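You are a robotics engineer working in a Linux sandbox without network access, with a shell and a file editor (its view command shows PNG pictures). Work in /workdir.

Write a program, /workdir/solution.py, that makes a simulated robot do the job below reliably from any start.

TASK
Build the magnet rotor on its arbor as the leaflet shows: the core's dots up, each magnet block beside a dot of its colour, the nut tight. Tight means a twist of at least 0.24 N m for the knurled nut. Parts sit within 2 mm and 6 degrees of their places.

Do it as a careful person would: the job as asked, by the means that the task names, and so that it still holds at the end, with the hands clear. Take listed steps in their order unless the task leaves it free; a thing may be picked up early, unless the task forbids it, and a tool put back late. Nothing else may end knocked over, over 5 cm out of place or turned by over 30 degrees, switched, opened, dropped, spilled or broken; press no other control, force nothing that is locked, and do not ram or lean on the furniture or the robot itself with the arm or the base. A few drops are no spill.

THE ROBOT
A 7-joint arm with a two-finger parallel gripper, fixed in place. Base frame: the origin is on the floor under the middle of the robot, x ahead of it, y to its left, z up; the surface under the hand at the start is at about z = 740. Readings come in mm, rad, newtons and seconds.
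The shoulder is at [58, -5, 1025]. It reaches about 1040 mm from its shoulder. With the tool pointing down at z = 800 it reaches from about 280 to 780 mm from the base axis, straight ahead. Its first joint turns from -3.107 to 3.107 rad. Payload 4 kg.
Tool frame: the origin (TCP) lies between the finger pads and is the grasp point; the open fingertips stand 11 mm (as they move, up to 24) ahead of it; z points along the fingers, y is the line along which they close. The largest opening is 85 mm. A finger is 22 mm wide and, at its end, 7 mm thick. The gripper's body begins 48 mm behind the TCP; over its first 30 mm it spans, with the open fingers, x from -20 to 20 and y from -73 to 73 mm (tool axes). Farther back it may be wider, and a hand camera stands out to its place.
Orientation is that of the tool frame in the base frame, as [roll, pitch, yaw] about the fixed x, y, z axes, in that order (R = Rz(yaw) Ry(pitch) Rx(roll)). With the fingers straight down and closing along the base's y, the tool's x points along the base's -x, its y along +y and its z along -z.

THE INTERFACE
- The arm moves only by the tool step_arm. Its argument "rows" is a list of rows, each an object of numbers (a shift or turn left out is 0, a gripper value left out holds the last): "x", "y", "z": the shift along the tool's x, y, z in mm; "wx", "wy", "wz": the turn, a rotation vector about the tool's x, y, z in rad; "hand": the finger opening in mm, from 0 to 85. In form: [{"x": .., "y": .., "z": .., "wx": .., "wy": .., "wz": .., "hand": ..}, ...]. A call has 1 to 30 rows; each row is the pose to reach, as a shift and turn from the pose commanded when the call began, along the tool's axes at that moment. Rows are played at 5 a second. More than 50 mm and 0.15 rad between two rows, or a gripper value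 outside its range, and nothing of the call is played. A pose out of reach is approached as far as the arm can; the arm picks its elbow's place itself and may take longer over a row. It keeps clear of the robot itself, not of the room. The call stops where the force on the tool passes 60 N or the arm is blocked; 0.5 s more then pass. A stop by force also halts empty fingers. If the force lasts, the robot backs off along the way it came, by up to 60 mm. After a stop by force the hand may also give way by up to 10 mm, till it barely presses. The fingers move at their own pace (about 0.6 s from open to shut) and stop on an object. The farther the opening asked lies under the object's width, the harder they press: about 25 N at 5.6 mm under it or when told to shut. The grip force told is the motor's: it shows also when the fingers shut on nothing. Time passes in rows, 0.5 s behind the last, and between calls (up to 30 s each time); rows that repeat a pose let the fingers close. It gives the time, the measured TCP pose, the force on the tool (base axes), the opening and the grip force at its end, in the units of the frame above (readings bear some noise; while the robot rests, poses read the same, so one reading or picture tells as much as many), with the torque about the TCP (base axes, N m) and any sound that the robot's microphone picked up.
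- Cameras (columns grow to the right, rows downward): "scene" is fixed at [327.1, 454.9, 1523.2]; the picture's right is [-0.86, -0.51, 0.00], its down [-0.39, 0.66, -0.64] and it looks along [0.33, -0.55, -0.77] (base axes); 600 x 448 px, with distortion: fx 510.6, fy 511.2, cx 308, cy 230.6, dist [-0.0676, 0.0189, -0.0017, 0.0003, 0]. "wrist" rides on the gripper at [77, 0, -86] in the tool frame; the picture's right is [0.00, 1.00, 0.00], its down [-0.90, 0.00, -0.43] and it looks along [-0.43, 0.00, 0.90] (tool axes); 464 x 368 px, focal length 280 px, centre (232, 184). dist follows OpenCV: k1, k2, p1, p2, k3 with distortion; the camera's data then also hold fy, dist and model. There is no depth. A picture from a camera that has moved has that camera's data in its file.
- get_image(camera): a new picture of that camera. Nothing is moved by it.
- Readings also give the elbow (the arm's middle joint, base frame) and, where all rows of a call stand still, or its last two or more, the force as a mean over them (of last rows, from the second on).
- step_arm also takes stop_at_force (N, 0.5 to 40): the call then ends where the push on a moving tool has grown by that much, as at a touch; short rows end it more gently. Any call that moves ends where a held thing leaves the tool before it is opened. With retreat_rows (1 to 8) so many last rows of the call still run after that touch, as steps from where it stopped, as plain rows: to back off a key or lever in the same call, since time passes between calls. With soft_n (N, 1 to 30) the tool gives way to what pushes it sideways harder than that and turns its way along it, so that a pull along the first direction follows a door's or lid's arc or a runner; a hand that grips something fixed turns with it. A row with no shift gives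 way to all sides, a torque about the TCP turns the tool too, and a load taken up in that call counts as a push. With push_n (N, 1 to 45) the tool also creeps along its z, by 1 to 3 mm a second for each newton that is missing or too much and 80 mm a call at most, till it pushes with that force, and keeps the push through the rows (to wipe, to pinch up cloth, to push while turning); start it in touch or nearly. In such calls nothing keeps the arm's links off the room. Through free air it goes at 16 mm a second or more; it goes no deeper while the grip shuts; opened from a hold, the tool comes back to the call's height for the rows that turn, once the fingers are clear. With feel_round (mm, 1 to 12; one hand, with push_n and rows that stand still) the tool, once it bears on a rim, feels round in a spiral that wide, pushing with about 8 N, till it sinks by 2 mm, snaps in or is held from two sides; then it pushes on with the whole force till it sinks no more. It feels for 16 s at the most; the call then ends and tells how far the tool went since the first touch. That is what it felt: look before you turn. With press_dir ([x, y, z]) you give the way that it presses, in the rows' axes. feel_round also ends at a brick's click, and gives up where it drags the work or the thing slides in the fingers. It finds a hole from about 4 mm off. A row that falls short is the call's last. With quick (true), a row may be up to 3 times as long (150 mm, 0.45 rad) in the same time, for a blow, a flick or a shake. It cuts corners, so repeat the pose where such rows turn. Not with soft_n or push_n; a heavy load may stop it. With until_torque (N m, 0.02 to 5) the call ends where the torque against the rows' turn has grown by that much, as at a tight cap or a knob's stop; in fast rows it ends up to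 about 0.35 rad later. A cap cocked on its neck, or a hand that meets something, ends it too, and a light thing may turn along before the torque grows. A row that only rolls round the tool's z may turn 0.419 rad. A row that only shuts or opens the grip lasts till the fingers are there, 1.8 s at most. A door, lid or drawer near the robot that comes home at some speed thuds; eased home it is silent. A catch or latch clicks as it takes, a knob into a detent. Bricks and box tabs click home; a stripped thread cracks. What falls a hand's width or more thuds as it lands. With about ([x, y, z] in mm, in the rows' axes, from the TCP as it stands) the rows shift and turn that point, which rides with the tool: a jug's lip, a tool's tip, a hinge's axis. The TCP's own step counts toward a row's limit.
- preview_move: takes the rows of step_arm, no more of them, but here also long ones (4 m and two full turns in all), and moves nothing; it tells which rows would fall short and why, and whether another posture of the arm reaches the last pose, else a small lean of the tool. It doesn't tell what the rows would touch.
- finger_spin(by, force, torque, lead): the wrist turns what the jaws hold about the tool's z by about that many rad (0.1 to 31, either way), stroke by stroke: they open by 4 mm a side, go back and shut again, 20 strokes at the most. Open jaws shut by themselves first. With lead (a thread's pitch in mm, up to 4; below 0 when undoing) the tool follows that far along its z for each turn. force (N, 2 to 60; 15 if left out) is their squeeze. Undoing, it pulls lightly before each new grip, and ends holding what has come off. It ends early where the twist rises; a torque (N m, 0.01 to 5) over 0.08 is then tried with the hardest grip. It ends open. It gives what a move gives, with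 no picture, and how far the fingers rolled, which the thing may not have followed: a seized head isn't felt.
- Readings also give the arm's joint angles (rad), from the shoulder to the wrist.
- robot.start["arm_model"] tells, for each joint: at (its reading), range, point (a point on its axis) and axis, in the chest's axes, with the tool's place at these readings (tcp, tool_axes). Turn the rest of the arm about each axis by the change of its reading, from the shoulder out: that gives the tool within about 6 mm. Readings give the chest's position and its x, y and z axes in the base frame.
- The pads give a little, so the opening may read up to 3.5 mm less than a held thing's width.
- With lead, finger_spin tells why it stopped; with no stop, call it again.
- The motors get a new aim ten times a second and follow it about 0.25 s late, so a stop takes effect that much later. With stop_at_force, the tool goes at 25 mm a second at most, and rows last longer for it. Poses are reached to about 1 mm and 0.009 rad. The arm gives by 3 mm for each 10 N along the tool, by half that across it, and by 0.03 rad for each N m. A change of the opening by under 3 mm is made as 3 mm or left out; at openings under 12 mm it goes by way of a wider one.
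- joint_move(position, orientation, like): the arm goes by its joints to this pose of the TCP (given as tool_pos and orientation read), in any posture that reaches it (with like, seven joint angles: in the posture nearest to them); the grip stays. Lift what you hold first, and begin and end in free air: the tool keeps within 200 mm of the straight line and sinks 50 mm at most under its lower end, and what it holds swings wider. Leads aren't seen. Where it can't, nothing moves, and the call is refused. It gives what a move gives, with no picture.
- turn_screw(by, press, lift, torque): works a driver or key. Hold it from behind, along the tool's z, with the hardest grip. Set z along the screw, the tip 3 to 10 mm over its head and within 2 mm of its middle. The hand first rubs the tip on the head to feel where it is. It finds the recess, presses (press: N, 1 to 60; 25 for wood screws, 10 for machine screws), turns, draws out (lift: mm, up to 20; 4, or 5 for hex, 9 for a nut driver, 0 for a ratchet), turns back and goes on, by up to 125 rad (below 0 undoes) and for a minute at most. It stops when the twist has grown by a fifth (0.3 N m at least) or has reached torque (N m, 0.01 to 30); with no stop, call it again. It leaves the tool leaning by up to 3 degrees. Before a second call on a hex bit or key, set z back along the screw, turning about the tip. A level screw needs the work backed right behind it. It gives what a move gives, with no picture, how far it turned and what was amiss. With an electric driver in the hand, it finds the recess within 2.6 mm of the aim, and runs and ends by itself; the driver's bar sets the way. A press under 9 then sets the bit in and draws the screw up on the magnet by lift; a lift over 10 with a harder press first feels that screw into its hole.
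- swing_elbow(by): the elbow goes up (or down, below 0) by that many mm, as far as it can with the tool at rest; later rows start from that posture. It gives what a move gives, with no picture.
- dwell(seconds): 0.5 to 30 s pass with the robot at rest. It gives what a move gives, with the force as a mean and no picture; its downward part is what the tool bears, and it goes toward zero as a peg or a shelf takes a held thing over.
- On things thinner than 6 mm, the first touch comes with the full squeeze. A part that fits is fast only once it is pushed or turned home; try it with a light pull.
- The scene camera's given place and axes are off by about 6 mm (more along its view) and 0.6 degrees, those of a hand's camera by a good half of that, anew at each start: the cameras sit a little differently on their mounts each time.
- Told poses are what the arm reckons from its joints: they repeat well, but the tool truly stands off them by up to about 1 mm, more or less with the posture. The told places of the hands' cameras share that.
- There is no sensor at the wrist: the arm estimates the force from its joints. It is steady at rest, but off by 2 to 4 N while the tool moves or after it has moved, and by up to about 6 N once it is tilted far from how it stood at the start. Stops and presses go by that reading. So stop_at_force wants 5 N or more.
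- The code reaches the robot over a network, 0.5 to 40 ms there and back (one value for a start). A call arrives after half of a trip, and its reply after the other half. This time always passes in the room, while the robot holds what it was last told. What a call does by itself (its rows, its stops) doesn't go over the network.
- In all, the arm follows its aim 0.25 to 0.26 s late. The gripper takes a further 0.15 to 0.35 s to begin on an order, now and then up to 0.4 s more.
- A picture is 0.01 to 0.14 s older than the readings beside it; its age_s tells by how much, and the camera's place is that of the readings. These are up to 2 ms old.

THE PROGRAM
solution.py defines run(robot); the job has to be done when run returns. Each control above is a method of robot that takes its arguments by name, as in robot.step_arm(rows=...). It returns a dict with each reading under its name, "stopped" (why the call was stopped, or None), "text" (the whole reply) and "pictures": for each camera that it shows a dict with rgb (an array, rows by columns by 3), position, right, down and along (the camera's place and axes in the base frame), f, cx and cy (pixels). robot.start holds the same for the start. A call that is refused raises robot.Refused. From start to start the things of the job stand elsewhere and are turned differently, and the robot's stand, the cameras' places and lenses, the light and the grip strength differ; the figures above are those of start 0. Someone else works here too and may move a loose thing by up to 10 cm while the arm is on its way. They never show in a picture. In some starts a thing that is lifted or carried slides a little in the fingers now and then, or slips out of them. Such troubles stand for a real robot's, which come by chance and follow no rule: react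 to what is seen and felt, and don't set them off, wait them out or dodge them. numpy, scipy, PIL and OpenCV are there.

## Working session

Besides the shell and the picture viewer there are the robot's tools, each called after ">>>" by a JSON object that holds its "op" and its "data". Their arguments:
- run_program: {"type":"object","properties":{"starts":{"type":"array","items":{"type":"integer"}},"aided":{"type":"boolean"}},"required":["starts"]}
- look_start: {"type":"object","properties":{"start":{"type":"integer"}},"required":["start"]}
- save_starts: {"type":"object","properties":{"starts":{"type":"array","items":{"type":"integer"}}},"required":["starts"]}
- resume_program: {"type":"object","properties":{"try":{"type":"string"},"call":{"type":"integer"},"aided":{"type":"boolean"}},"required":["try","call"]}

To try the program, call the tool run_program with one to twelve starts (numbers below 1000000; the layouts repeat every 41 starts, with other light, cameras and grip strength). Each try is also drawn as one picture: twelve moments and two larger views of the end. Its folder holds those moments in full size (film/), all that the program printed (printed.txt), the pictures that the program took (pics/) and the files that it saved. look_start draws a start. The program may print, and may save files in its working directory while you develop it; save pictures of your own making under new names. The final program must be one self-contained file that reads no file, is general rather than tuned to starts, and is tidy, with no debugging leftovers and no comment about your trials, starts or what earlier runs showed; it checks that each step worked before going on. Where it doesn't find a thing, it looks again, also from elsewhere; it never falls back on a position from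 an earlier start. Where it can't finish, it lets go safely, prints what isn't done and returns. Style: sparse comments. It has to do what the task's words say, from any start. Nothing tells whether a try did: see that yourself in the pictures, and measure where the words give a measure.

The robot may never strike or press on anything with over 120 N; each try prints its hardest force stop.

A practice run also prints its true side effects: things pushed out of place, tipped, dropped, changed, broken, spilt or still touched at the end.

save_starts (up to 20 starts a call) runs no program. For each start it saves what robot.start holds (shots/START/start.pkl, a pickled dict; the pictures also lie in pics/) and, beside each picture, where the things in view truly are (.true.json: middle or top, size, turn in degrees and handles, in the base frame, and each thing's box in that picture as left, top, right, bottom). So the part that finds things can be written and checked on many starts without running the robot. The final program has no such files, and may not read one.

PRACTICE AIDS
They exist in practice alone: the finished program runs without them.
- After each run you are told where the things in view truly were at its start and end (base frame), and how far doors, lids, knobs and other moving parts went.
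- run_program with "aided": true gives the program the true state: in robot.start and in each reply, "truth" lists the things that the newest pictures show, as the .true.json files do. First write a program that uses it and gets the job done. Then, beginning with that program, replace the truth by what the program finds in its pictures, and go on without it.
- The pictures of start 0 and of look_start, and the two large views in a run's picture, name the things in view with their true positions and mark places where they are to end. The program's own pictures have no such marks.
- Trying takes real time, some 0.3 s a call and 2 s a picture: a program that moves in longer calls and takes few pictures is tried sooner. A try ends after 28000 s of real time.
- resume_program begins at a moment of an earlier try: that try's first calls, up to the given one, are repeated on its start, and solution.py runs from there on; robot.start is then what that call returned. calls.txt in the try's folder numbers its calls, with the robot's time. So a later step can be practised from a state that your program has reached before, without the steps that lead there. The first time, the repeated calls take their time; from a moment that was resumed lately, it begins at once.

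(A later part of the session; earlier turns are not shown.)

```bash
cd /workdir; cat src/e_arm.py src/f_reach.py src/g_bench.py
```

```text
# ---------------------------------------------------------------- the arm

DOWN = np.diag([1.0, -1.0, -1.0])
SCATTER = np.diag([0.25, 0.25, 0.5, 0.003, 0.003, 0.003]) ** 2


def straight(start, end, stride, turn=0.13):
    step = offset(start, end)
    count = int(max(norm(step[:3]) / stride, norm(step[3:]) / turn)) + 1
    return [nudged(start, step * (k + 1) / count) for k in range(count)]


class Arm:
    """Plays tool poses and keeps an estimate of the commanded pose, to which all rows refer."""

    def __init__(self, robot):
        self.robot = robot
        self.restart(robot.start)

    def call(self, control, **arguments):
        try:
            return getattr(self.robot, control)(**arguments)
        except self.robot.Refused as refusal:
            raise Trouble(f'the robot refused: {refusal}') from refusal

    def read(self, reply):
        self.gap, self.squeeze, self.stopped = reply['finger_gap'], reply['grip_force'], reply['stopped']
        self.tool = pose(reply['tool_pos'], Rotation.from_euler('xyz', reply['orientation']).as_matrix())
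        self.roll = reply['joint angles'][6]

    def restart(self, reply):
        self.read(reply)
        self.aim, self.doubt = self.tool, 4 * SCATTER

    def work(self, control, **arguments):
        """Runs a control that moves the tool on its own."""
        self.restart(self.call(control, **arguments))

    def follow(self, target):
        lever = np.eye(6)
        lever[:3, 3:] = np.cross(np.eye(3), self.aim[:3, 3] - target[:3, 3])
        doubt = lever @ self.doubt @ lever.T + SCATTER / 50
        gain = doubt @ inv(doubt + SCATTER)
        self.aim, self.doubt = nudged(target, gain @ offset(target, self.tool)), doubt - gain @ doubt

    def play(self, frames, hand=None, **options):
        """Moves through the poses; True if the tool got to the last one."""
        for first in range(0, len(frames), 29):
            batch = list(frames[first:first + 29])
            rows = []
            for frame in batch + batch[-1:]:
                step = offset(np.eye(4), inv(self.aim) @ frame)
                rows.append(dict(zip(('x', 'y', 'z', 'wx', 'wy', 'wz'), map(float, step))))
                if hand is not None:
                    rows[-1]['hand'] = float(hand)
            reply = self.call('step_arm', rows=rows, **options)
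            self.read(reply)
            miss = offset(batch[-1], self.tool)
            if options and not self.stopped and 1.5 < norm(miss[:3]) < 9:
                self.aim = batch[-1]  # The tool bears on something and the arm gives.
            elif self.stopped or norm(miss[:3]) > 5 or norm(miss[3:]) > 0.04:
                self.restart(reply)
                return False
            else:
                self.follow(batch[-1])
        return True

    def feel(self, target, stride, force):
        """Moves straight toward target until something pushes back; gives the distance left."""
        way = unit(target[:3, 3] - self.aim[:3, 3])
        self.play(straight(self.aim, target, stride), stop_at_force=force)
        return float((target[:3, 3] - self.tool[:3, 3]) @ way)

    def set_hand(self, opening):
        self.read(self.call('step_arm', rows=[{'hand': float(np.clip(opening, 0, 85))}]))


# ---------------------------------------------------------------- where the hand can go

ROLL_LIMIT = 2.4
TRAVEL_HEIGHT = 52.0
STEEPEST = 1.05


def tool_pose(position, yaw, lean=(0, 0, 0)):
    """A tool that points down, with its camera toward yaw, then leant by a rotation vector."""
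    return pose(position, rotation(lean) @ rotation(Z * yaw) @ DOWN)


def hand_spheres(gap):
    tip, half = fingertip(gap), gap / 2
    spheres = [(85, 0, -98, 27), (-48, 0, -130, 28), (62, 28, -160, 28), (62, -28, -160, 28), (0, 0, -90, 40)]
    spheres += [(0, 0, z, 48) for z in (-140, -195, -250)]
    for s in (1, -1):
        spheres += [(x, s * (half + 3.6), tip - back, 3.6) for x in (-7.4, 0, 7.4) for back in (3.6, 13)]
        spheres += [(x, s * (half + 8), tip - 27, 8) for x in (-5, 5)]
        spheres += [(0, s * (half + 13), tip - 44, 15), (0, s * (0.4 * half + 36), -58, 22)]
    return np.array(spheres, float)


def solid(points):
    return np.unique(ConvexHull(points).equations.round(5), axis=0)


def distance_to(solids, points):
    return np.min([(points @ planes[:, :3].T + planes[:, 3]).max(-1) for planes in solids], 0)


class Reach:
    """The arm with its elbow up."""

    def __init__(self, start):
        model = start['arm_model']
        base, shoulder, _, elbow, _, wrist, _ = np.array(model['point'])
        self.shoulder = np.add(start['chest position'], [base[0], base[1], shoulder[2]])
        self.upper, self.fore, self.hand = norm(np.diff([shoulder, elbow, wrist, model['tcp']], axis=0), axis=1)

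    def bearing(self, point):
        return heading(point[:2] - self.shoulder[:2])

    def posture(self, frames):
        """For each tool pose: whether it is in easy reach, the wrist's roll, and points along the arm."""
        axis, side = frames[:, :3, 2], frames[:, :3, 0]
        wrist = frames[:, :3, 3] - self.hand * axis
        span = norm(wrist - self.shoulder, axis=1, keepdims=True)
        ahead = (wrist - self.shoulder) / span
        along = (self.upper ** 2 - self.fore ** 2 + span ** 2) / (2 * span)
        elbow = self.shoulder + along * ahead + np.sqrt(np.maximum(self.upper ** 2 - along ** 2, 0)) * unit(
            Z - ahead * ahead[:, 2:])
        forearm = unit(wrist - elbow)
        bend = np.arccos(np.clip(np.sum(forearm * axis, 1), -1, 1))
        roll = np.arctan2(np.sum(np.cross(side, forearm) * axis, 1), np.sum(side * forearm, 1))
        outward = unit(ahead * [1, 1, 0])
        forearm_slope, tool_slope = [np.arctan2(np.sum(way * outward, 1), -way[:, 2]) for way in (forearm, axis)]
        fine = ((span[:, 0] > 290) & (span[:, 0] < self.upper + self.fore - 15)
                & (forearm_slope - tool_slope > 0.2) & (bend < 1.92))
        links = [self.shoulder + share * (elbow - self.shoulder) for share in (0.5, 0.67, 0.83)]
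        links += [elbow + share * (wrist - elbow) for share in np.linspace(0, 1, 6)]
        return fine, roll, np.stack(links, 1)

    def all_leant(self, frames, pivots):
        """The poses leant outward about the pivots, just enough to be in reach."""
        result, trial, far = frames.copy(), frames.copy(), np.arange(len(frames))
        axes = np.cross(unit((pivots - self.shoulder) * [1, 1, 0]), Z)
        for lean in np.arange(0, 1, 0.025):
            turns = Rotation.from_rotvec(axes[far] * lean).as_matrix()
            trial[far, :3, :3] = turns @ frames[far, :3, :3]
            trial[far, :3, 3] = pivots[far] + np.einsum('nij,nj->ni', turns, frames[far, :3, 3] - pivots[far])
            fine = self.posture(trial[far])[0]
            result[far[fine]], far = trial[far[fine]], far[~fine]
            if not len(far):
                break
        return result

    def leant(self, frame):
        return self.all_leant(frame[None], frame[None, :3, 3])[0]

    def split(self, frame, roll=0.0):
        """Position, lean and yaw of a tool pose; the yaw is wound as near as can be to this wrist roll."""
        up = -frame[:3, 2]
        lean = unit(np.cross(Z, up)) * np.arccos(np.clip(up[2], -1, 1))
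        near = self.bearing(frame[:3, 3]) + roll
        return np.r_[frame[:3, 3], lean, near + wrap(yaw_of(rotation(-lean) @ frame[:3, :3]) - near)]


def even_steps(stations, stride):
    """Stations, as Reach.split() gives them, at even distances along the line through the given ones."""
    steps = np.diff(stations, axis=0)
    sizes = np.maximum(norm(steps[:, :3], axis=1) / stride, (norm(steps[:, 3:6], axis=1) + np.abs(steps[:, 6])) / 0.13)
    marks = np.r_[0, np.cumsum(sizes)]
    wanted = np.linspace(0, marks[-1], int(marks[-1] + 0.98) + 1)
    return np.column_stack([np.interp(wanted, marks, values) for values in np.transpose(stations)])


def poses_at(stations):
    return np.array([tool_pose(station[:3], station[6], station[3:6]) for station in stations])


# ---------------------------------------------------------------- what stands on the bench

class Thing:
    """A loose part that the hand's camera has measured."""

    def __init__(self, kind, frame):
        if kind != 'core' and frame[2, 2] < 0:
            frame = frame @ pose(turn=np.pi * X)
        self.kind, self.pose = kind, upright(frame[:3, 3], yaw_of(frame)) if stands(frame) else frame

    def body(self):
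        return apply(self.pose, hull_of(self.kind))


# A place where a part may be; a rough one wants a look from afar first.
Hint = namedtuple('Hint', 'kind point rough')


class Bench:
    def __init__(self, start):
        self.reach = Reach(start)
        self.plate = self.leaflet = self.core = None
        self.things, self.hints, self.tried, self.pockets, self.feet = [], [], [], [], []
        self.built, self.filled = SHOULDER, set()

    @property
    def table(self):
        return TABLE_GUESS if self.plate is None else self.plate[2, 3]

    def on_arbor(self, height):
        return self.plate @ upright(Z * height)

    def parts(self, kind):
        return [thing for thing in self.things if thing.kind == kind]

    def open_slots(self, colour):
        return [slot for slot in range(8) if slot_colour(slot) == colour and slot not in self.filled]

    def pocket_of(self, frame):
        return next((pocket for pocket in self.pockets if norm((pocket - frame)[:3, 3]) < 5 and stands(frame)), None)

    def on_table(self, thing):
        return stands(thing.pose) and thing.body()[:, 2].min() < self.table + 2.5

    # -- bodies

    def rotor_bodies(self):
        bodies = [cylinder(15, PLATE_TOP, SHOULDER), cylinder(10, SHOULDER, KEY_TOP), cylinder(6.5, KEY_TOP, STUD_TOP)]
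        bodies += [cylinder(29.5, SHOULDER, self.built)] * (self.built > SHOULDER)
        return [apply(self.plate, body) for body in bodies]

    def arbor_bodies(self):
        if self.plate is None:
            return []
        bolts = [corners((-5, 5), (-5, 5), (0, PLATE_TOP + 6)) + at for at in corners((-46, 46), (-46, 46), [0])]
        base = [corners((-55, 55), (-55, 55), (0, PLATE_TOP)), cylinder(23, 0, PLATE_TOP + 7)]
        return [apply(self.plate, body) for body in base + bolts] + self.rotor_bodies()

    def leaflet_bodies(self):
        return [] if self.leaflet is None else [apply(self.leaflet, LEAFLET)]

    def tray_bodies(self):
        foot = -TRAY_FLOOR - BLOCK[2]
        layers = [corners((-11, 11), (-20, 20), (foot, foot + TRAY_TOP)),
                  corners((-23, 23), (-27, 27), (foot, foot + TRAY_FLOOR))]
        return [np.concatenate([apply(pocket, layer) for pocket in self.pockets]) for layer in layers if self.pockets]

    def colour_bodies(self):
        """What shows red or blue and is no loose block."""
        bodies = self.leaflet_bodies() + [thing.body() for thing in self.parts('core')]
        if self.core is not None:
            bodies += [apply(self.core, cylinder(3, 14, 15) + DOT_RADIUS * spokes(angle)) for angle in SLOT_ANGLES]
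            bodies += [apply(slot_pose(self.core, slot), corners((-3, 3), (-7.5, 7.5), (14, 15)))
                       for slot in self.filled]
        return bodies

    def solids(self, skip=None, arbor=True):
        bodies = [thing.body() for thing in self.things if thing is not skip]
        bodies += self.leaflet_bodies() + self.tray_bodies() + self.arbor_bodies() * arbor
        return [solid(body) for body in bodies] or [np.array([[0, 0, 1, -self.table]])]

    # -- room for the hand

    def clearance(self, frames, gap, solids, load=()):
        """For each tool pose, how far hand, arm and load stay from the solids."""
        spheres = np.r_[hand_spheres(gap), np.c_[np.reshape(load, (-1, 3)), np.zeros(len(load))]]
        links = self.reach.posture(frames)[2]
        centres = np.concatenate([apply(frames, spheres[:, :3]), links], 1)
        radii = np.r_[spheres[:, 3], np.full(links.shape[1], 50)]
        over_table = np.where(radii > 10, centres[..., 2] - self.table, np.inf)
        return (np.minimum(distance_to(solids, centres), over_table) - radii).min(1)

    def strain(self, frames, gap, solids, least=2.0):
        """A cost for each tool pose; infinite where it is out of reach or comes too near to something."""
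        fine, roll, _ = self.reach.posture(frames)
        fine &= np.abs(roll) < ROLL_LIMIT
        room = np.full(len(frames), -np.inf)
        room[fine] = self.clearance(frames[fine], gap, solids)
        return np.where(room > least, np.maximum(25 - room, 0) ** 2 / 40 + (roll / 2) ** 4, np.inf)

    def strain_along(self, frames, shifts, gap, solids, least=2.0):
        return np.max([self.strain(pose(shift) @ frames, gap, solids, least) for shift in shifts], 0)

    def lookout(self, point, distance, gap, yaw):
        """A free pose, with about this yaw, from which the hand points at point."""
        solids, turns = self.solids(), both_ways(np.pi, 0.25)
        for extra in (0, 40, 100, 180):
            frames = np.array([tool_pose(point + Z * (distance + extra), yaw + turn) for turn in turns])
            frames = self.reach.all_leant(frames, np.tile(point, (len(turns), 1)))
            cost = 3 * self.strain(frames, gap, solids) + np.abs(turns)
            if cost.min() < 12:
                return frames[cost.argmin()]
        raise Trouble('there is no free place to look from')

    def lifted(self, stations, gap, load):
        """The stations, each raised as far as the things under it demand; None if there is no way over them."""
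        frames, rises = poses_at(stations), np.r_[0:120:6, 120:360:20]
        tips = corners((-11, 11), (-gap / 2, gap / 2), [fingertip(gap)])
        lowest = apply(frames, np.r_[tips, np.reshape(load, (-1, 3))])[..., 2].min(1)
        height = (38 if self.parts('core') else 20) if len(load) else TRAVEL_HEIGHT
        frames[:, 2, 3] += np.maximum(self.table + height - lowest, 0)
        grid = np.concatenate([pose(Z * rise) @ frames for rise in rises])
        grid = self.reach.all_leant(grid, grid[:, :3, 3])
        room = self.clearance(grid, gap, self.solids(), load).reshape(len(rises), -1)
        ramp = 3.0 * np.arange(len(frames))
        blocked = room < np.clip(np.minimum(room[0, 0] + ramp, room[0, -1] + ramp[::-1]) - 1, 3, 12)
        if blocked[-1].any():
            return None
        level = frames[:, 2, 3] + np.where(blocked, np.roll(rises, -1)[:, None], 0).max(0)
        level = maximum_filter1d(level, 3)
        frames[:, 2, 3] = np.minimum(np.maximum.accumulate(level), np.maximum.accumulate(level[::-1])[::-1])
        return np.array([self.reach.split(frame, station[6] - self.reach.bearing(station))
                         for frame, station in zip(self.reach.all_leant(frames, frames[:, :3, 3]), stations)])

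    def route(self, start, end, roll, gap, load=()):
        """Tool poses from start to end; a load is carried as low as is safe."""
        first, last = self.reach.split(start, roll), self.reach.split(end, self.reach.posture(end[None])[1][0])
        if norm((last - first)[:2]) < 8 and norm((last - first)[3:]) < 0.15:
            return straight(start, end, 20)
        ways = []
        for detour in [np.zeros(3), *(70 * spokes(around(6))), *(150 * spokes(around(6)))]:
            line_of_travel = np.array([first, (first + last) / 2 + np.r_[detour, 0, 0, 0, 0], last])
            stations = even_steps(line_of_travel, 14)
            if len(load):
                stations[1:-1, 2] = min(first[2], last[2])
            stations = self.lifted(stations, gap, load)
            if stations is not None:
                ways.append((stations[:, 2].max() - max(first[2], last[2]) + norm(detour) / 4, stations))
                if ways[-1][0] < 70:
                    break
        if not ways:
            raise Trouble('there is no free way for the hand')
        stations = min(ways, key=lambda way: way[0])[1]
        return list(poses_at(np.r_[even_steps(np.array([first, stations[0]]), 15)[1:],
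                                   even_steps(np.r_[stations, [last]], 26 if len(load) else 38)[1:]]))

    def free_places(self, near):
        """Free places on the table, among those where things have stood, in easy reach; the best first."""
        feet = np.concatenate(self.arbor_bodies() + self.leaflet_bodies() + self.tray_bodies() + self.feet)
        places = self.plate[:3, 3] + corners(both_ways(320, 20), both_ways(320, 20), [0])
        border = ConvexHull(feet[:, :2]).equations
        outside = (places[:, :2] @ border[:, :2].T + border[:, 2]).max(1)
        room = np.minimum(distance_to(self.solids(), places + 2 * Z), 80) - np.maximum(outside, 0)
        level = np.array([tool_pose(place + Z * 85, self.reach.bearing(place)) for place in places])
        usable = (room > 35) & (outside < 30) & self.reach.posture(level)[0]
        return places[usable][np.argsort((norm(places - near, axis=1) / 10 - room)[usable])]

    # -- what the cameras show

    def add(self, thing):
        self.things = [other for other in self.things if norm((other.pose - thing.pose)[:3, 3]) > 4] + [thing]
        if self.on_table(thing):
            self.feet.append(thing.body())
        self.hints = [hint for hint in self.hints
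                      if hint.kind != thing.kind or norm(hint.point[:2] - thing.pose[:2, 3]) > 30]

    def suspect(self, kind, point, rough, last=False):
        point = np.r_[point[:2], self.table]
        if norm(point - self.plate[:3, 3]) < 600 and not any(
                hint.kind == kind and norm(hint.point - point) < 30 and hint.rough <= rough
                for hint in self.hints + self.tried):
            self.hints.insert(0 if last else len(self.hints), Hint(kind, point, rough))

    def take_hint(self, kind):
        """The newest hint at a part of this kind, a fine one if there is one; or None."""
        order = [(not hint.rough, k) for k, hint in enumerate(self.hints) if hint.kind == kind]
        if not order:
            return None
        self.tried.append(self.hints.pop(max(order)[1]))
        return self.tried[-1]

    def lose(self, kind, point, rough=True):
        """Notes that a part has got away from about this point."""
        self.tried = []
        self.hints = [hint for hint in self.hints if hint.kind != kind]
        self.suspect(kind, point, rough)

    def forget(self, thing, rough):
        self.things.remove(thing)
        self.lose(thing.kind, thing.pose[:3, 3], rough)

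    def remeasure(self, view, thing):
        """The thing's pose if the view shows it about where it was, or None."""
        if not stands(thing.pose):
            return confirm(view, thing.kind, thing.pose)
        if thing.kind in RADIUS:
            return measure_part(view.without(self.rotor_bodies()[2:3], 1), thing.kind, thing.pose)
        pocket = self.pocket_of(thing.pose)
        if pocket is None:
            return measure_block(view, thing.kind, thing.pose, -2, turn=0.05)
        return measure_block(view, thing.kind, pocket, TRAY_TOP - TRAY_FLOOR - BLOCK[2] + 3, turn=0.002)

    def confirm(self, view, thing):
        """Like remeasure, for a view in which the fingers hide much of the thing."""
        frame = self.remeasure(view, thing) if thing.kind in COLOURS else None
        return confirm(view, thing.kind, thing.pose) if frame is None else frame

    def note(self, view):
        """Brings the things and hints up to date with what a view from the hand shows."""
        clear = view.without(self.arbor_bodies() + self.leaflet_bodies())
        for thing in list(self.things):
            if thing.kind in COLOURS:
                stale = clear.sees(thing.body()).all() and not shows_colour(view, thing.kind, thing.pose)
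            else:
                stale = self.on_table(thing) and clear.sees(apply(thing.pose, 1.3 * hull_of(thing.kind))).all()
            if stale:
                self.things.remove(thing)
        centre = view.at_height(view.centre, self.table)
        half = min(1.3 * norm(centre - view.pose[:3, 3]), 420)
        for spotter in SPOTTERS:
            rest = clear.without([thing.body() for thing in self.things])
            for spot in spot_parts(rest, spotter, centre, half):
                if all(apart(thing.pose, spot.pose) > 30 for thing in self.things if thing.kind in RADIUS):
                    frame = measure_part(clear, spot.kind, spot.pose) if spotter is not SPOTTERS[-1] else None
                    if frame is None:
                        self.suspect(spot.kind, spot.pose[:3, 3], norm((spot.pose - view.pose)[:3, 3]) > 330)
                    else:
                        self.add(Thing(spot.kind, frame))
        self.note_colours(view, False)

    def note_colours(self, view, rough):
        view = view.without(self.colour_bodies() + [thing.body() for thing in self.things if thing.kind in COLOURS],
                            4 if rough else 2)
        for colour in COLOURS:
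            for spot in spot_blocks(view, colour, self.table + 15):
                self.suspect(colour, spot.pose[:3, 3], rough)

    def note_scene(self, view):
        """Adds the places where the scene camera seems to show loose parts."""
        clear = view.without(self.arbor_bodies() + self.leaflet_bodies() + [thing.body() for thing in self.things])
        for spotter in SPOTTERS[::-1]:
            for spot in spot_parts(clear, spotter, self.plate[:3, 3], 600)[:2][::-1]:
                self.suspect(spot.kind, spot.pose[:3, 3], True)
        self.note_colours(view.without(self.rotor_bodies()), True)

    def note_tray(self, view):
        """Takes the rows of standing blocks in this view for the tray's pockets."""
        view = view.without(self.colour_bodies() + self.arbor_bodies())
        level = self.table + TRAY_FLOOR + BLOCK[2]
        blocks = [Thing(colour, measure_block(view, colour, upright([*spot.pose[:2, 3], level]), -2))
                  for colour in COLOURS for spot in spot_blocks(view, colour, level + 3)]
        pairs = [(a, b) for a, b in itertools.combinations([block for block in blocks if block.pose is not None], 2)
                 if a.kind == b.kind and 30 < apart(a.pose, b.pose) < 200]
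        ways = np.array([np.exp(2j * heading((a.pose - b.pose)[:, 3])) for a, b in pairs])
        alike = max((np.abs(ways - way) < 0.08 for way in ways), key=np.sum, default=ways)
        for block in blocks:
            if alike.sum() >= 4 and any(block in pair for pair in itertools.compress(pairs, alike)):
                block.pose = upright(block.pose[:3, 3], np.angle(ways[alike].sum()) / 2 + np.pi / 2)
                if self.pocket_of(block.pose) is None:
                    self.pockets.append(block.pose)
                    self.add(block)

    def locate(self, views, kind, near):
        """The pose of a part that lies in any way about near, or None."""
        others = [thing.body() for thing in self.things] + self.leaflet_bodies()
        if kind in COLOURS:
            views = [view.without(others + self.colour_bodies()) for view in views]
            centre = colour_centre(views, kind, near)
            if centre is None:
                return None
            span = both_ways(3, 1.5)
            tries = [(centre + corners(span, span, span), centre[2] < self.table + self.built - 5)]
        else:
            views, span = [view.without(others) for view in views], both_ways(48, 4)
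            tries = [(near + corners(span, span, (1, 9, 17)), True)]
            if norm(near - self.plate[:3, 3]) < 90:
                tries.append((self.plate[:3, 3] + corners(span[4:-4], span[4:-4], self.built + np.r_[1, 9]), False))
        for places, below in tries:
            frame = locate([view.without(self.rotor_bodies() * bool(below)) for view in views], kind, places)
            if frame is not None:
                return frame
        return None
```

```bash
cd /workdir; cat src/h_grasps.py
```

```text
# ---------------------------------------------------------------- grasps

# What a grasp allows: to put the part in, or only to lay it on the table in one of three ways.
DIRECT, UPRIGHT, ON_SIDE, INVERTED, USELESS = range(5)
# The way is the direction in which the hand comes and goes.
Plan = namedtuple('Plan', 'thing grasp width way stage')


def opening_for(kind, width):
    return width + (12 if kind in COLOURS else 16)


def rests(kind, closing):
    """The stages and poses in which a part, held along this line of its frame, can lie on the origin."""
    closing = np.round(closing) if kind in COLOURS else unit(closing * [1, 1, 0])
    first = X if closing[2] else Z
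    found = []
    for up in first, np.cross(closing, first), np.cross(first, closing), -first:
        stage = ON_SIDE if not up[2] else INVERTED if kind == 'core' and up[2] < 0 else UPRIGHT
        found.append((stage, pose(Z * (hull_of(kind) @ up).max(), np.array([closing, np.cross(up, closing), up]))))
    return sorted(found, key=lambda rest: rest[0])


def steepness(tools):
    return np.arccos(np.clip(-tools[..., 2, 2], -1, 1))


def stays_above(tools, gap, margin):
    """Whether the hand points down enough in these poses and keeps above the height 0."""
    spheres = hand_spheres(gap)
    bulk = spheres[spheres[:, 3] > 10]
    tips = apply(tools, corners((-11, 11), [0], [fingertip(gap)]))
    return ((steepness(tools) < STEEPEST) & (tips[..., 2].min(-1) > margin)
            & ((apply(tools, bulk[:, :3])[..., 2] - bulk[:, 3]).min(-1) > 4 + margin))


def standing_grasp(thing, yaw, pitch):
    """The tool pose that takes an upright part; the pitch is about the line along which the fingers close."""
    turn = rotation(Z * yaw) @ DOWN @ rotation(Y * pitch)
    slope = turn[2, 0]
    pad = np.array([np.clip(-35 * slope, -7, 7) * (thing.kind in RADIUS), 0, fingertip(WIDTH[thing.kind])])
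    above_foot = {'ring': 2, 'nut': 2, 'core': 12}.get(thing.kind, 20.5) + (11 - abs(pad[0])) * abs(slope)
    return pose(thing.pose[:3, 3] + Z * (above_foot - HEIGHT[thing.kind] / 2) - turn @ pad, turn)


def grasps_across(thing, line_in_part):
    """Grasps that close along this line of a fallen part: their poses, width, stages and costs."""
    kind, closing = thing.kind, thing.pose[:3, :3] @ line_in_part
    if kind in COLOURS:
        width, half = 2 * BLOCK @ np.abs(line_in_part), BLOCK * (1 - np.abs(line_in_part))
        patch = corners(*[np.arange(0.5 - h, h) if h else [0] for h in half])
        worth = 1 / 30
    else:
        width, patch = WIDTH[kind], corners([0], [0], np.linspace(-0.5, 0.5, 24) * HEIGHT[kind])
        worth = 1 / 24
    down = unit(closing * closing[2] - Z)
    level = np.column_stack([np.cross(closing, down), closing, down])
    pitch, along, rise = corners(both_ways(1, 0.1), both_ways(18, 3), (0.4, 2, 4, 7, 10, 14, 18, 22)).T
    grasps = np.repeat(np.eye(4)[None], len(pitch), 0)
    grasps[:, :3, :3] = level @ Rotation.from_rotvec(pitch[:, None] * Y).as_matrix()
    grasps[:, :3, 3] = thing.pose[:3, 3] + along[:, None] * level[:, 0] - fingertip(width) * grasps[:, :3, 2]
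    tips = apply(grasps, corners((-11, 11), (-width / 2, width / 2), [fingertip(width)]))[..., 2].min(1)
    grasps[:, :3, 3] += ((thing.body()[:, 2].min() + rise - tips) / down[2])[:, None] * down
    grips = inv(grasps) @ thing.pose
    on_pad = apply(grips, patch)
    touched = (np.abs(on_pad[..., 0]) < 11) & (np.abs(on_pad[..., 2] - fingertip(width) + 12) < 12)
    hold = np.minimum(touched.sum(1) * worth, 1)
    off_centre = norm(touched @ patch, axis=1) / np.maximum(touched.sum(1), 1)
    stages, costs = np.full(len(grasps), USELESS), np.zeros(len(grasps))
    for stage, rest in rests(kind, line_in_part)[::-1]:
        tools = rest @ inv(grips)
        usable = stays_above(tools, width, 3 if stage == UPRIGHT and HEIGHT[kind] > 20 else 0.2) & (hold > 0.35)
        stages[usable], costs[usable] = stage, 10 * steepness(tools[usable]) ** 2
    return grasps, width, stages, costs + 10 * steepness(grasps) ** 2 + 12 * (1 - hold) + 0.3 * off_centre


def plan_standing(bench, thing, goals, way):
    kind, yaw = thing.kind, yaw_of(thing.pose)
    gap = opening_for(kind, WIDTH[kind])
    yaws, pitches = corners(yaw + around(2 if kind in COLOURS else 36), both_ways(0.8, 0.04)).T
    grasps = np.array([standing_grasp(thing, *option) for option in zip(yaws, pitches)])
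    cost = bench.strain_along(grasps, np.outer((0, 18, 36), way), gap, bench.solids(thing), least=1)
    cost += 20 * np.abs(pitches) + (kind == 'ring') * 2 * np.abs(np.sin(yaws - yaw))
    direct, solids = np.full(len(grasps), np.inf), bench.solids(thing, arbor=False)
    for k in np.flatnonzero(np.isfinite(cost) & (np.abs(pitches) < (0.21 if kind in COLOURS else 0.01))):
        tools = goals @ inv(thing.pose) @ grasps[k]
        direct[k] = cost[k] + bench.strain_along(tools, np.outer((0, 65), Z), gap, solids).min()
    for stage, costs in (DIRECT, direct), (UPRIGHT, cost):
        if np.isfinite(costs.min()):
            return Plan(thing, grasps[costs.argmin()], WIDTH[kind], way, stage)
    return None


def plan_fallen(bench, thing, way):
    up = thing.pose[2, :3]
    lines = np.r_[np.eye(3), -np.eye(3)] if thing.kind in COLOURS else spokes(heading(up) + np.pi / 2 + around(12))
    options = [grasps_across(thing, line_in_part) for line_in_part in lines if abs(line_in_part @ up) < 0.75]
    solids, best = bench.solids(thing), (np.inf, None)
    for stage in UPRIGHT, ON_SIDE, INVERTED:
        for grasps, width, stages, costs in options:
            chosen = np.flatnonzero(stages == stage)
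            chosen = chosen[np.argsort(costs[chosen])[:4000 // len(options)]]
            gap = opening_for(thing.kind, width)
            chosen = chosen[np.isfinite(bench.strain(grasps[chosen], gap, solids, least=-0.3))]
            cost = costs[chosen] + bench.strain_along(grasps[chosen], np.outer((6, 18, 36, 55), way), gap, solids,
                                                      least=0.5)
            if cost.min(initial=np.inf) < best[0]:
                best = cost.min(), Plan(thing, grasps[chosen[cost.argmin()]], width, way, stage)
        if best[1]:
            break
    return best[1]


def plan_grasp(bench, thing, goals):
    """The grasp that brings a part nearest to one of the goals, or None."""
    outward = (thing.pose - bench.plate)[:3, 3]
    under_rotor = 15 < norm(outward[:2]) < 45 and outward[2] < SHOULDER < bench.built
    way = unit(outward * [1, 1, 0]) + 0.3 * Z if under_rotor else Z
    return (stands(thing.pose) and plan_standing(bench, thing, goals, way)) or plan_fallen(bench, thing, way)


def plan_rest(bench, kind, grip, width, near, goals):
    """Where to lay a held part down, if possible so that the next grasp is a better one."""
    places, solids, makeshift = bench.free_places(near)[::3][:40], bench.solids(), None
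    for stage, rest in rests(kind, grip[1, :3]):
        if not len(places) or not stays_above(rest @ inv(grip), width, -1):
            continue
        choices = []
        for yaw in around(16):
            frames = np.array([upright(place, yaw) @ rest for place in places])
            cost = bench.strain_along(frames @ inv(grip), np.outer((0, 50), Z), opening_for(kind, width), solids)
            cost += np.arange(len(places)) / 4
            choices += [(cost.min(), frames[cost.argmin()])] * bool(np.isfinite(cost.min()))
        for _, frame in sorted(choices, key=lambda choice: choice[0]):
            plan = plan_grasp(bench, Thing(kind, frame), goals)
            if plan and plan.stage < stage:
                return frame
            makeshift = frame if makeshift is None else makeshift
    if makeshift is None:
        raise Trouble(f'there is no place to lay the {NAMES[kind]} down')
    return makeshift
```

```bash
cd /workdir; cat src/i_job.py
```

```text
# ---------------------------------------------------------------- the job

STEPS = ([('ring', SHOULDER + 4), ('core', CORE_TOP - 15)] + [('red', CORE_TOP - 15)] * 4
         + [('blue', CORE_TOP - 15)] * 4 + [('ring', CORE_TOP + 4), ('nut', CORE_TOP + 14)])


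class Job:
    def __init__(self, robot):
        self.start, self.arm, self.eye, self.bench = robot.start, Arm(robot), Eye(), Bench(robot.start)
        self.steps, self.scene_shift, self.doubted = list(STEPS), np.zeros(3), []
        self.held = self.grip = self.width = self.goals = self.seat = None
        self.nut_on_stud = False

    # -- moving and looking

    def load(self):
        return apply(self.grip, np.r_[hull_of(self.held), hull_of(self.held) * [0.4, 0.4, 1]]) if self.held else ()

    def check_hold(self):
        if self.held and abs(self.arm.gap - self.width) > 3.5:
            kind, self.held = self.held, None
            self.bench.lose(kind, apply(self.arm.tool, self.grip[:3, 3]))
            raise Trouble(f'the {NAMES[kind]} left the fingers')

    def go(self, make_frames, hand=None):
        for _ in range(2):
            arrived = self.arm.play(make_frames(), hand)
            self.check_hold()
            if arrived:
                return
            if self.arm.stopped:
                break
        raise Trouble(f'the arm did not get there ({self.arm.stopped or "out of reach"})')

    def move(self, target, stride=30):
        self.go(lambda: straight(self.arm.aim, target, stride))

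    def travel(self, target, hand=None):
        arm = self.arm
        self.go(lambda: self.bench.route(arm.aim, target, arm.roll, max(arm.gap, hand or 0), self.load()), hand)

    def rise(self, height):
        """Draws the hand straight up till its fingertips and load are this far above the table."""
        points = np.r_[np.reshape(self.load(), (-1, 3)), corners((-11, 11), [0], [fingertip(self.arm.gap)])]
        lack = self.bench.table + height - apply(self.arm.aim, points)[:, 2].min()
        if lack > 2:
            self.move(self.bench.reach.leant(shifted(self.arm.aim, Z * lack)), 10)

    def look(self):
        picture = self.arm.call('get_image', camera='wrist')['pictures']['wrist']
        view = self.eye.view(picture, self.arm.tool, self.arm.gap)
        return view.without([apply(view.tool, self.load())]) if self.held else view

    def look_at(self, point, distance, yaw=None, hand=85):
        yaw = yaw_of(self.arm.aim) if yaw is None else yaw
        self.travel(self.bench.lookout(point, distance, hand or self.arm.gap, yaw), hand)
        return self.look()

    def scene(self):
        view = View(self.arm.call('get_image', camera='scene')['pictures']['scene'])
        view.pose = shifted(view.pose, self.scene_shift)
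        return view

    # -- finding the arbor and the parts

    def stand_ready(self, bearing):
        """Brings the arm, high above the table, into its elbow-up posture with the wrist unwound."""
        level = self.bench.table + 390
        self.move(shifted(self.arm.aim, Z * max(level - self.arm.aim[2, 3], 2)))
        place = [*(self.bench.reach.shoulder + 430 * spokes(bearing))[:2], level]
        self.arm.work('joint_move', position=[float(v) for v in place], orientation=[np.pi, 0.0, bearing],
                      like=[bearing, 0.4, 0.0, 1.2, 0.0, 1.5, 0.0])

    def overviews(self, first):
        yield first
        for bearing in 0.0, -0.7, 0.7, -1.4, 1.4:
            self.stand_ready(bearing)
            yield self.scene()
            yield self.look()

    def find_arbor(self):
        """Gives the rough pose of the arbor's plate as the hand's camera sees it."""
        bench, scene = self.bench, View(self.start['pictures']['scene'])
        for view in self.overviews(scene):
            for spot in spot_plates(view, bench.table)[:3]:
                leaflet, score = spot_leaflet(scene, spot.pose[:3, 3])
                bench.leaflet = leaflet if score > 0.6 else None
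                with suppress(Trouble):
                    self.stand_ready(bench.reach.bearing(spot.pose[:3, 3]))
                    found = spot_plates(self.look_at(spot.pose[:3, 3], 230), bench.table)
                    if found and found[0].score > 0.6:
                        if view.tool is None and apart(found[0].pose, spot.pose) < 50:
                            self.scene_shift = found[0].pose[:3, 3] - spot.pose[:3, 3]
                        return found[0].pose
        raise Trouble('the arbor was not found')

    def measure_arbor(self):
        """Measures the arbor, and with it the camera's place on the hand; gives the views taken."""
        bench, eye, views = self.bench, self.eye, []
        for extra in 0, 25, 50:
            centre, ahead = bench.plate[:3, 3], bench.reach.bearing(bench.plate[:3, 3])
            views = [self.look_at(centre + aside * spokes(ahead + turn + np.pi / 2), distance + extra, ahead + turn)
                     for turn, distance, aside in ((-2.1, 220, 0), (-0.9, 150, 30), (0.6, 150, -30), (2.1, 220, 0))]
            mount, plate, shares = calibrate(views, self.arm.gap, bench.plate)
            if np.median(shares) > 0.6:
                eye.mount = mount
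                for view in views:
                    view.pose = view.tool @ mount
                bench.plate = upright(plate[:3, 3], key_direction(views, plate))
                return views
        raise Trouble('the arbor could not be measured')

    def survey(self):
        bench, arm, eye = self.bench, self.arm, self.eye
        eye.mount = rough_mount(eye.view(self.start['pictures']['wrist'], arm.tool, arm.gap), arm.gap)
        bench.plate = self.find_arbor()
        if bench.leaflet is not None:
            bench.leaflet = shifted(bench.leaflet, self.scene_shift)
        views = self.measure_arbor()
        if bench.leaflet is not None:
            guess = upright([*bench.leaflet[:2, 3], bench.table], yaw_of(bench.leaflet))
            bench.leaflet = fit_all(views, guess, leaflet_outline, [12, 12, 0, 0, 0, 0.04], (16, 10, 6, 3, 2))[0]
        for view in views:
            bench.note(view)
        bench.note_scene(self.scene())
        blocks = [hint.point for hint in bench.hints if hint.kind in COLOURS]
        for turn in 0, 1.2, -1.2:
            if blocks and len(bench.pockets) < 8:
                centre = np.r_[np.median(blocks, 0)[:2], bench.table]
                view = self.look_at(centre, 120 + 20 * abs(turn), bench.reach.bearing(centre) + turn)
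                bench.note_tray(view)
                bench.note(view)
        for kind in RADIUS:
            self.search(kind)

    def lacks(self, kind):
        return len(self.bench.parts(kind)) < sum(step[0] == kind for step in self.steps)

    def inspect(self, kind, point):
        """Looks at a place from four sides for a part that may lie in any way."""
        ahead = self.bench.reach.bearing(point)
        turns = np.array([-2, -0.7, 0.7, 2]) * (1 if self.arm.roll < 0 else -1)
        views = [self.look_at(point, 110 if kind in COLOURS else 135, ahead + turn) for turn in turns]
        frame = self.bench.locate(views, kind, point)
        if frame is not None:
            self.bench.add(Thing(kind, frame))
            return
        for view in views:
            self.bench.note(view)

    def follow_hints(self, kind):
        bench = self.bench
        for _ in range(6):
            hint = bench.take_hint(kind) if self.lacks(kind) else None
            if hint is None:
                return
            with suppress(Trouble):
                if hint.rough:
                    bench.note(self.look_at(hint.point, 190))
                    bench.suspect(kind, hint.point, False, last=True)
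                else:
                    self.inspect(kind, hint.point)

    def search(self, kind):
        """Looks, ever more widely, till all loose parts of this kind are known."""
        bench = self.bench
        self.follow_hints(kind)
        if self.lacks(kind):
            bench.note_scene(self.scene())
            self.follow_hints(kind)
        for point in bench.plate[:3, 3] + np.r_[170 * spokes(around(5)), 360 * spokes(around(9))]:
            if self.lacks(kind):
                with suppress(Trouble):
                    bench.note(self.look_at(point, 230, bench.reach.bearing(point)))
                self.follow_hints(kind)

    # -- picking up and laying down

    def choose(self, kind):
        """The plan for the next part to take; one that has gone astray comes first."""
        bench = self.bench
        self.search(kind)
        things = sorted(bench.parts(kind), key=lambda thing: (
            bench.pocket_of(thing.pose) is not None, bench.on_table(thing), apart(thing.pose, bench.plate)))
        for thing in things:
            plan = plan_grasp(bench, thing, self.goals)
            if plan:
                return plan
        for thing in things:
            bench.forget(thing, False)
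        raise Missing(f'the fingers cannot get at the {NAMES[kind]}' if things else f'no {NAMES[kind]} was found')

    def is_unmoved(self, thing, frame):
        """Takes a new measurement of a thing; one that was missed here before and found again is trusted."""
        if frame is None:
            if any(norm((thing.pose - place)[:3, 3]) < 4 for place in self.doubted):
                return True
            self.doubted.append(thing.pose)
            self.bench.forget(thing, True)
            return False
        step, thing.pose = offset(thing.pose, frame), frame
        return norm(step[:3]) < 4 and norm(step[3:]) < 0.2

    def take(self, plan):
        """Carries out a plan; False, with the hand empty, if the part is not as it was seen."""
        bench, arm, thing, way = self.bench, self.arm, plan.thing, plan.way
        kind, grip, opening = thing.kind, inv(plan.grasp) @ thing.pose, opening_for(thing.kind, plan.width)
        back = max(30, bench.table + TRAVEL_HEIGHT + 27 - plan.grasp[2, 3]) if stands(thing.pose) else 36
        self.travel(bench.reach.leant(shifted(plan.grasp, way * back)), opening)
        if not self.is_unmoved(thing, bench.remeasure(self.look(), thing)):
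            return False
        grasp = thing.pose @ inv(grip)
        near = shifted(grasp, way * (32 if kind == 'core' else 24))
        self.move(near)
        if arm.feel(grasp, 5, 9) > 1.5:
            bench.forget(thing, False)
        elif self.is_unmoved(thing, bench.confirm(self.look(), thing)):
            arm.set_hand(0)
            if abs(arm.gap - plan.width) < 4:
                bench.things.remove(thing)
                self.held, self.grip, self.width = kind, inv(arm.tool) @ thing.pose, arm.gap
                self.grip[1, 3] = 0
                if kind in COLOURS:
                    self.grip[:3, :3] = grip[:3, :3]
                self.move(shifted(arm.aim, Z * (16 if way[2] == 1 else 4)), 5)
                if way[2] < 1:
                    self.move(shifted(arm.aim, way * 36), 8)
                elif apart(thing.pose, bench.plate) < 35:
                    self.rise(STUD_TOP + 8)
                return True
            arm.set_hand(opening)
            bench.forget(thing, False)
        self.move(shifted(near, way * 10), 10)
        return False

    def release(self, opening):
        self.arm.set_hand(opening)
        self.held = None

    def lay_down(self):
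        """Puts the held part on a free place from which it can be taken better."""
        bench, arm, kind = self.bench, self.arm, self.held
        frame = plan_rest(bench, kind, self.grip, self.width, arm.tool[:3, 3], self.goals)
        tool = frame @ inv(self.grip)
        self.travel(shifted(tool, Z * 14))
        left = arm.feel(shifted(tool, -Z * 9), 1.5, 6)
        self.check_hold()
        if not 1 < left < 16:
            raise Trouble(f'the {NAMES[kind]} did not meet the table')
        self.release(opening_for(kind, self.width))
        bench.add(Thing(kind, frame))
        self.rise(max(TRAVEL_HEIGHT, 2 * (frame[2, 3] - bench.table) + 8))

    def fetch(self, kind):
        for _ in range(9):
            plan = self.choose(kind)
            if self.take(plan):
                if plan.stage == DIRECT:
                    return
                self.lay_down()
        raise Trouble(f'the {NAMES[kind]} cannot be brought to the arbor')

    def let_go(self):
        """Leaves the hand empty and above the things."""
        if not self.held and self.arm.squeeze > 3:
            self.arm.set_hand(self.arm.gap + 14)
        near_arbor = self.bench.plate is not None and apart(self.arm.tool, self.bench.plate) < 70
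        self.rise(STUD_TOP + 12 if near_arbor else TRAVEL_HEIGHT)
        if self.held:
            self.lay_down()

    # -- putting the parts in

    def best_goal(self):
        tools, gap = self.goals @ inv(self.grip), opening_for(self.held, self.width)
        cost = self.bench.strain_along(tools, np.outer((0, 40), Z), gap, self.bench.solids(arbor=False))
        return self.goals[cost.argmin()]

    def measure_grip(self, view):
        """The held part's pose in the hand; a small change is as likely an error of the picture."""
        seen = measure_held(view, self.held, self.grip)
        if seen is None:
            return self.grip
        step = offset(self.grip, seen)
        return nudged(self.grip, step / 2) if self.held in COLOURS and norm(step[:3]) < 0.8 else seen

    def slide_on(self):
        """Lowers the held ring or core over the shaft and its key."""
        kind, arm, goal = self.held, self.arm, self.goals[0]
        over = self.bench.table + STUD_TOP + HEIGHT[kind] / 2 - goal[2, 3]
        self.travel(shifted(goal @ inv(self.grip), Z * (over + 12)))
        for twist in 0, 0.035, -0.035, 0.07, -0.07:
            self.grip = self.measure_grip(self.look())
            seat = goal @ upright((0, 0, 0), twist) @ inv(self.grip)
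            self.move(shifted(seat, Z * (over + 4)))
            left = arm.feel(shifted(seat, -Z * 4), 3, 11) - 4
            self.check_hold()
            if left < 2.2:
                self.release(opening_for(kind, self.width))
                self.seat = goal
                return
            self.move(shifted(seat, Z * (over + 12)), 6)
        raise Trouble(f'the {NAMES[kind]} does not go over the key')

    def measure_core(self, view):
        """Follows the core, which has a little play on its key."""
        bench = self.bench
        view = view.without([apply(bench.plate, cylinder(7.5, CORE_TOP, STUD_TOP))], 1)
        core, share = fit(view, bench.core, lambda eye: core_face(eye, bench.filled),
                          [0.5, 0.5, 0.05, 0, 0, 0.03], (3, 2, 1.5, 1.5))
        if share > 0.5:
            bench.core = nudged(bench.core, offset(bench.core, core) * [0.35, 0.35, 0, 0, 0, 1])

    def insert_block(self):
        kind, arm, bench, goal = self.held, self.arm, self.bench, self.best_goal()
        within = inv(bench.core) @ goal
        entry = shifted(goal @ inv(self.grip), Z * HEIGHT[kind])
        over = shifted(entry, Z * 38 - 6 * entry[:3, 0] - (goal - bench.core)[:3, 3])
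        for _ in range(3):
            self.travel(over)
            view = self.look()
            grip = self.measure_grip(view)
            self.measure_core(view)
            goal = bench.core @ within
            entry = goal @ inv(self.grip)
            entry = shifted(entry, apply(goal, BLOCK[2] * Z) - apply(entry @ grip, -BLOCK[2] * Z))
            self.go(lambda: straight(arm.aim, shifted(entry, Z * 26), 15)
                    + straight(shifted(entry, Z * 26), shifted(entry, Z * 4), 6))
            depth = 17 - arm.feel(shifted(entry, -Z * 17), 2, 9)
            self.check_hold()
            if depth < 7:
                arm.work('step_arm', rows=[{}] * 3, push_n=9, feel_round=3)
                self.check_hold()
                depth = entry[2, 3] - arm.tool[2, 3]
            if depth > 7:
                self.release(self.width + 8)
                self.seat = goal
                return
            self.rise(STUD_TOP + 8)
        raise Trouble(f'the {NAMES[kind]} does not go into its slot')

    def press_block(self, level):
        """Pushes the block that was put in last down to the core's face with the shut fingertips."""
        top = apply(self.seat, Z * (BLOCK[2] + fingertip(0)))
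        yaws = yaw_of(self.seat) + around(2)
        tool = tool_pose(top, yaws[np.abs(wrap(yaws - self.bench.reach.bearing(top))).argmin()])
        self.travel(shifted(tool, Z * (level + 25)), 0)
        self.arm.feel(shifted(tool, -Z * 3), 2, 14)
        self.rise(STUD_TOP + 12)
        self.arm.set_hand(30)

    def spin(self, angle):
        """Turns the nut; True once it is tight."""
        self.arm.work('finger_spin', by=angle, force=15, torque=NUT_TORQUE * (1 if angle > 0 else 2),
                      lead=float(np.sign(angle) * NUT_PITCH))
        if self.arm.gap < WIDTH['nut'] - 8:
            raise Trouble('the fingers lost the nut')
        return 'torque' in (self.arm.stopped or '')

    def start_nut(self):
        arm, goal = self.arm, self.best_goal()
        over = self.bench.table + STUD_TOP + HEIGHT['nut'] / 2 - goal[2, 3]
        self.travel(shifted(goal @ inv(self.grip), Z * (over + 14)))
        self.grip = self.measure_grip(self.look())
        seat = tool_pose((0, 0, 0), yaw_of(arm.aim))
        seat = shifted(seat, goal[:3, 3] - apply(seat, self.grip[:3, 3]))
        self.move(shifted(seat, Z * (over + 4)))
        arm.feel(seat, 1.5, 7)
        self.check_hold()
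        self.held, self.nut_on_stud = None, True
        self.spin(6)

    def tighten_nut(self):
        arm, opening = self.arm, opening_for('nut', WIDTH['nut'])
        place = self.bench.on_arbor(CORE_TOP + HEIGHT['ring'] + 4.5 + fingertip(WIDTH['nut']))[:3, 3]
        if arm.tool[2, 3] > place[2] + 20:
            self.travel(tool_pose(place + Z * 25, self.bench.reach.bearing(place)), opening)
        # A nut that got tight above its seat is backed off first.
        for angle in [-10] * (self.seat is not None) + [25] * 7:
            if arm.gap < opening - 5:
                arm.set_hand(opening)
            self.move(tool_pose(place, yaw_of(arm.aim)), 6)
            self.seat = self.goals[0] if self.spin(angle) and angle > 0 else None
            if self.seat is not None:
                return
        raise Trouble('the nut does not get tight')

    # -- checking

    def look_at_rotor(self, turn):
        self.rise(STUD_TOP + 12)
        yaw = yaw_of(self.arm.aim) - turn * np.sign(self.arm.roll)
        view = self.look_at(self.bench.on_arbor(CORE_TOP)[:3, 3] - 12 * spokes(yaw), 85, yaw, None)
        return view.without([apply(self.bench.plate, cylinder(7, CORE_TOP + 20, STUD_TOP))], 1)

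    def block_is_in(self, view, kind):
        bench = self.bench
        self.measure_core(view)
        for slot in bench.open_slots(kind):
            level = block_level(view, bench.core, slot)
            if level is not None and level < 1.8:
                bench.filled.add(slot)
                return True
            if level is not None and self.seat is not None and apart(self.seat, slot_pose(bench.core, slot)) < 5:
                self.press_block(level)
                self.seat = None
        return False

    def part_is_in(self, view, kind, height, second_look):
        bench = self.bench
        frame = measure_on_shaft(view, kind, bench.plate, height)
        if frame is None and second_look:
            frame = self.seat
        if kind == 'nut':
            self.nut_on_stud = frame is not None
        if frame is None:
            return False
        if abs(frame[2, 3] - bench.table - height) > 3 or (kind == 'nut' and self.seat is None):
            if second_look and kind != 'nut':
                bench.add(Thing(kind, turn_to_keyway(view, kind, frame)))
            return False
        bench.built = height + HEIGHT[kind] / 2
        if kind == 'core':
            bench.core = upright(self.goals[0][:3, 3], yaw_of(frame))
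        return True

    def is_in(self, kind, height):
        """Looks, from two sides if need be, whether the rotor has got this part."""
        for second_look in False, True:
            view = self.look_at_rotor(1.0 * second_look)
            if self.block_is_in(view, kind) if kind in COLOURS else self.part_is_in(view, kind, height, second_look):
                return True
        return False

    # -- the steps

    def put_in(self, kind, height):
        bench = self.bench
        if not self.nut_on_stud:
            self.seat = None
            if kind in COLOURS:
                self.goals = np.array([slot_pose(bench.core, slot) @ upright((0, 0, 0), turn)
                                       for slot in bench.open_slots(kind) for turn in around(2)])
            else:
                self.goals = poses_near(bench.on_arbor(height), yaws=around(12 if kind == 'nut' else 1))
            self.fetch(kind)
            {'ring': self.slide_on, 'core': self.slide_on, 'nut': self.start_nut}.get(kind, self.insert_block)()
        if kind == 'nut':
            self.tighten_nut()

    def build(self, kind, height):
        troubles, to_check = [], False
        while len(troubles) < 16 and sum(isinstance(trouble, Missing) for trouble in troubles) < 2:
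            try:
                self.let_go()
                if to_check:
                    if self.is_in(kind, height):
                        return
                    to_check = False
                    raise Trouble(f'the {NAMES[kind]} does not sit in its place')
                try:
                    self.put_in(kind, height)
                finally:
                    # A part that got away over the arbor may have dropped into its place.
                    to_check = apart(self.arm.tool, self.bench.plate) < 80 and not self.held
            except Trouble as trouble:
                troubles.append(trouble)
        raise troubles[-1]

    def withdraw(self):
        with suppress(Trouble):
            self.let_go()
        with suppress(Trouble):
            if self.held:
                self.arm.feel(shifted(self.arm.aim, Z * (self.bench.table - self.arm.aim[2, 3])), 3, 6)
                self.release(self.width + 12)
            self.rise(STUD_TOP + 100)


def run(robot):
    job = Job(robot)
    try:
        job.survey()
        while job.steps:
            job.build(*job.steps[0])
            job.steps.pop(0)
        print('The rotor is built and its nut is tight.')
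    except Trouble as trouble:
        print(f'Stopped: {trouble}. Not done: {", ".join(NAMES[kind] for kind, _ in job.steps)}.')
    finally:
        job.withdraw()
```

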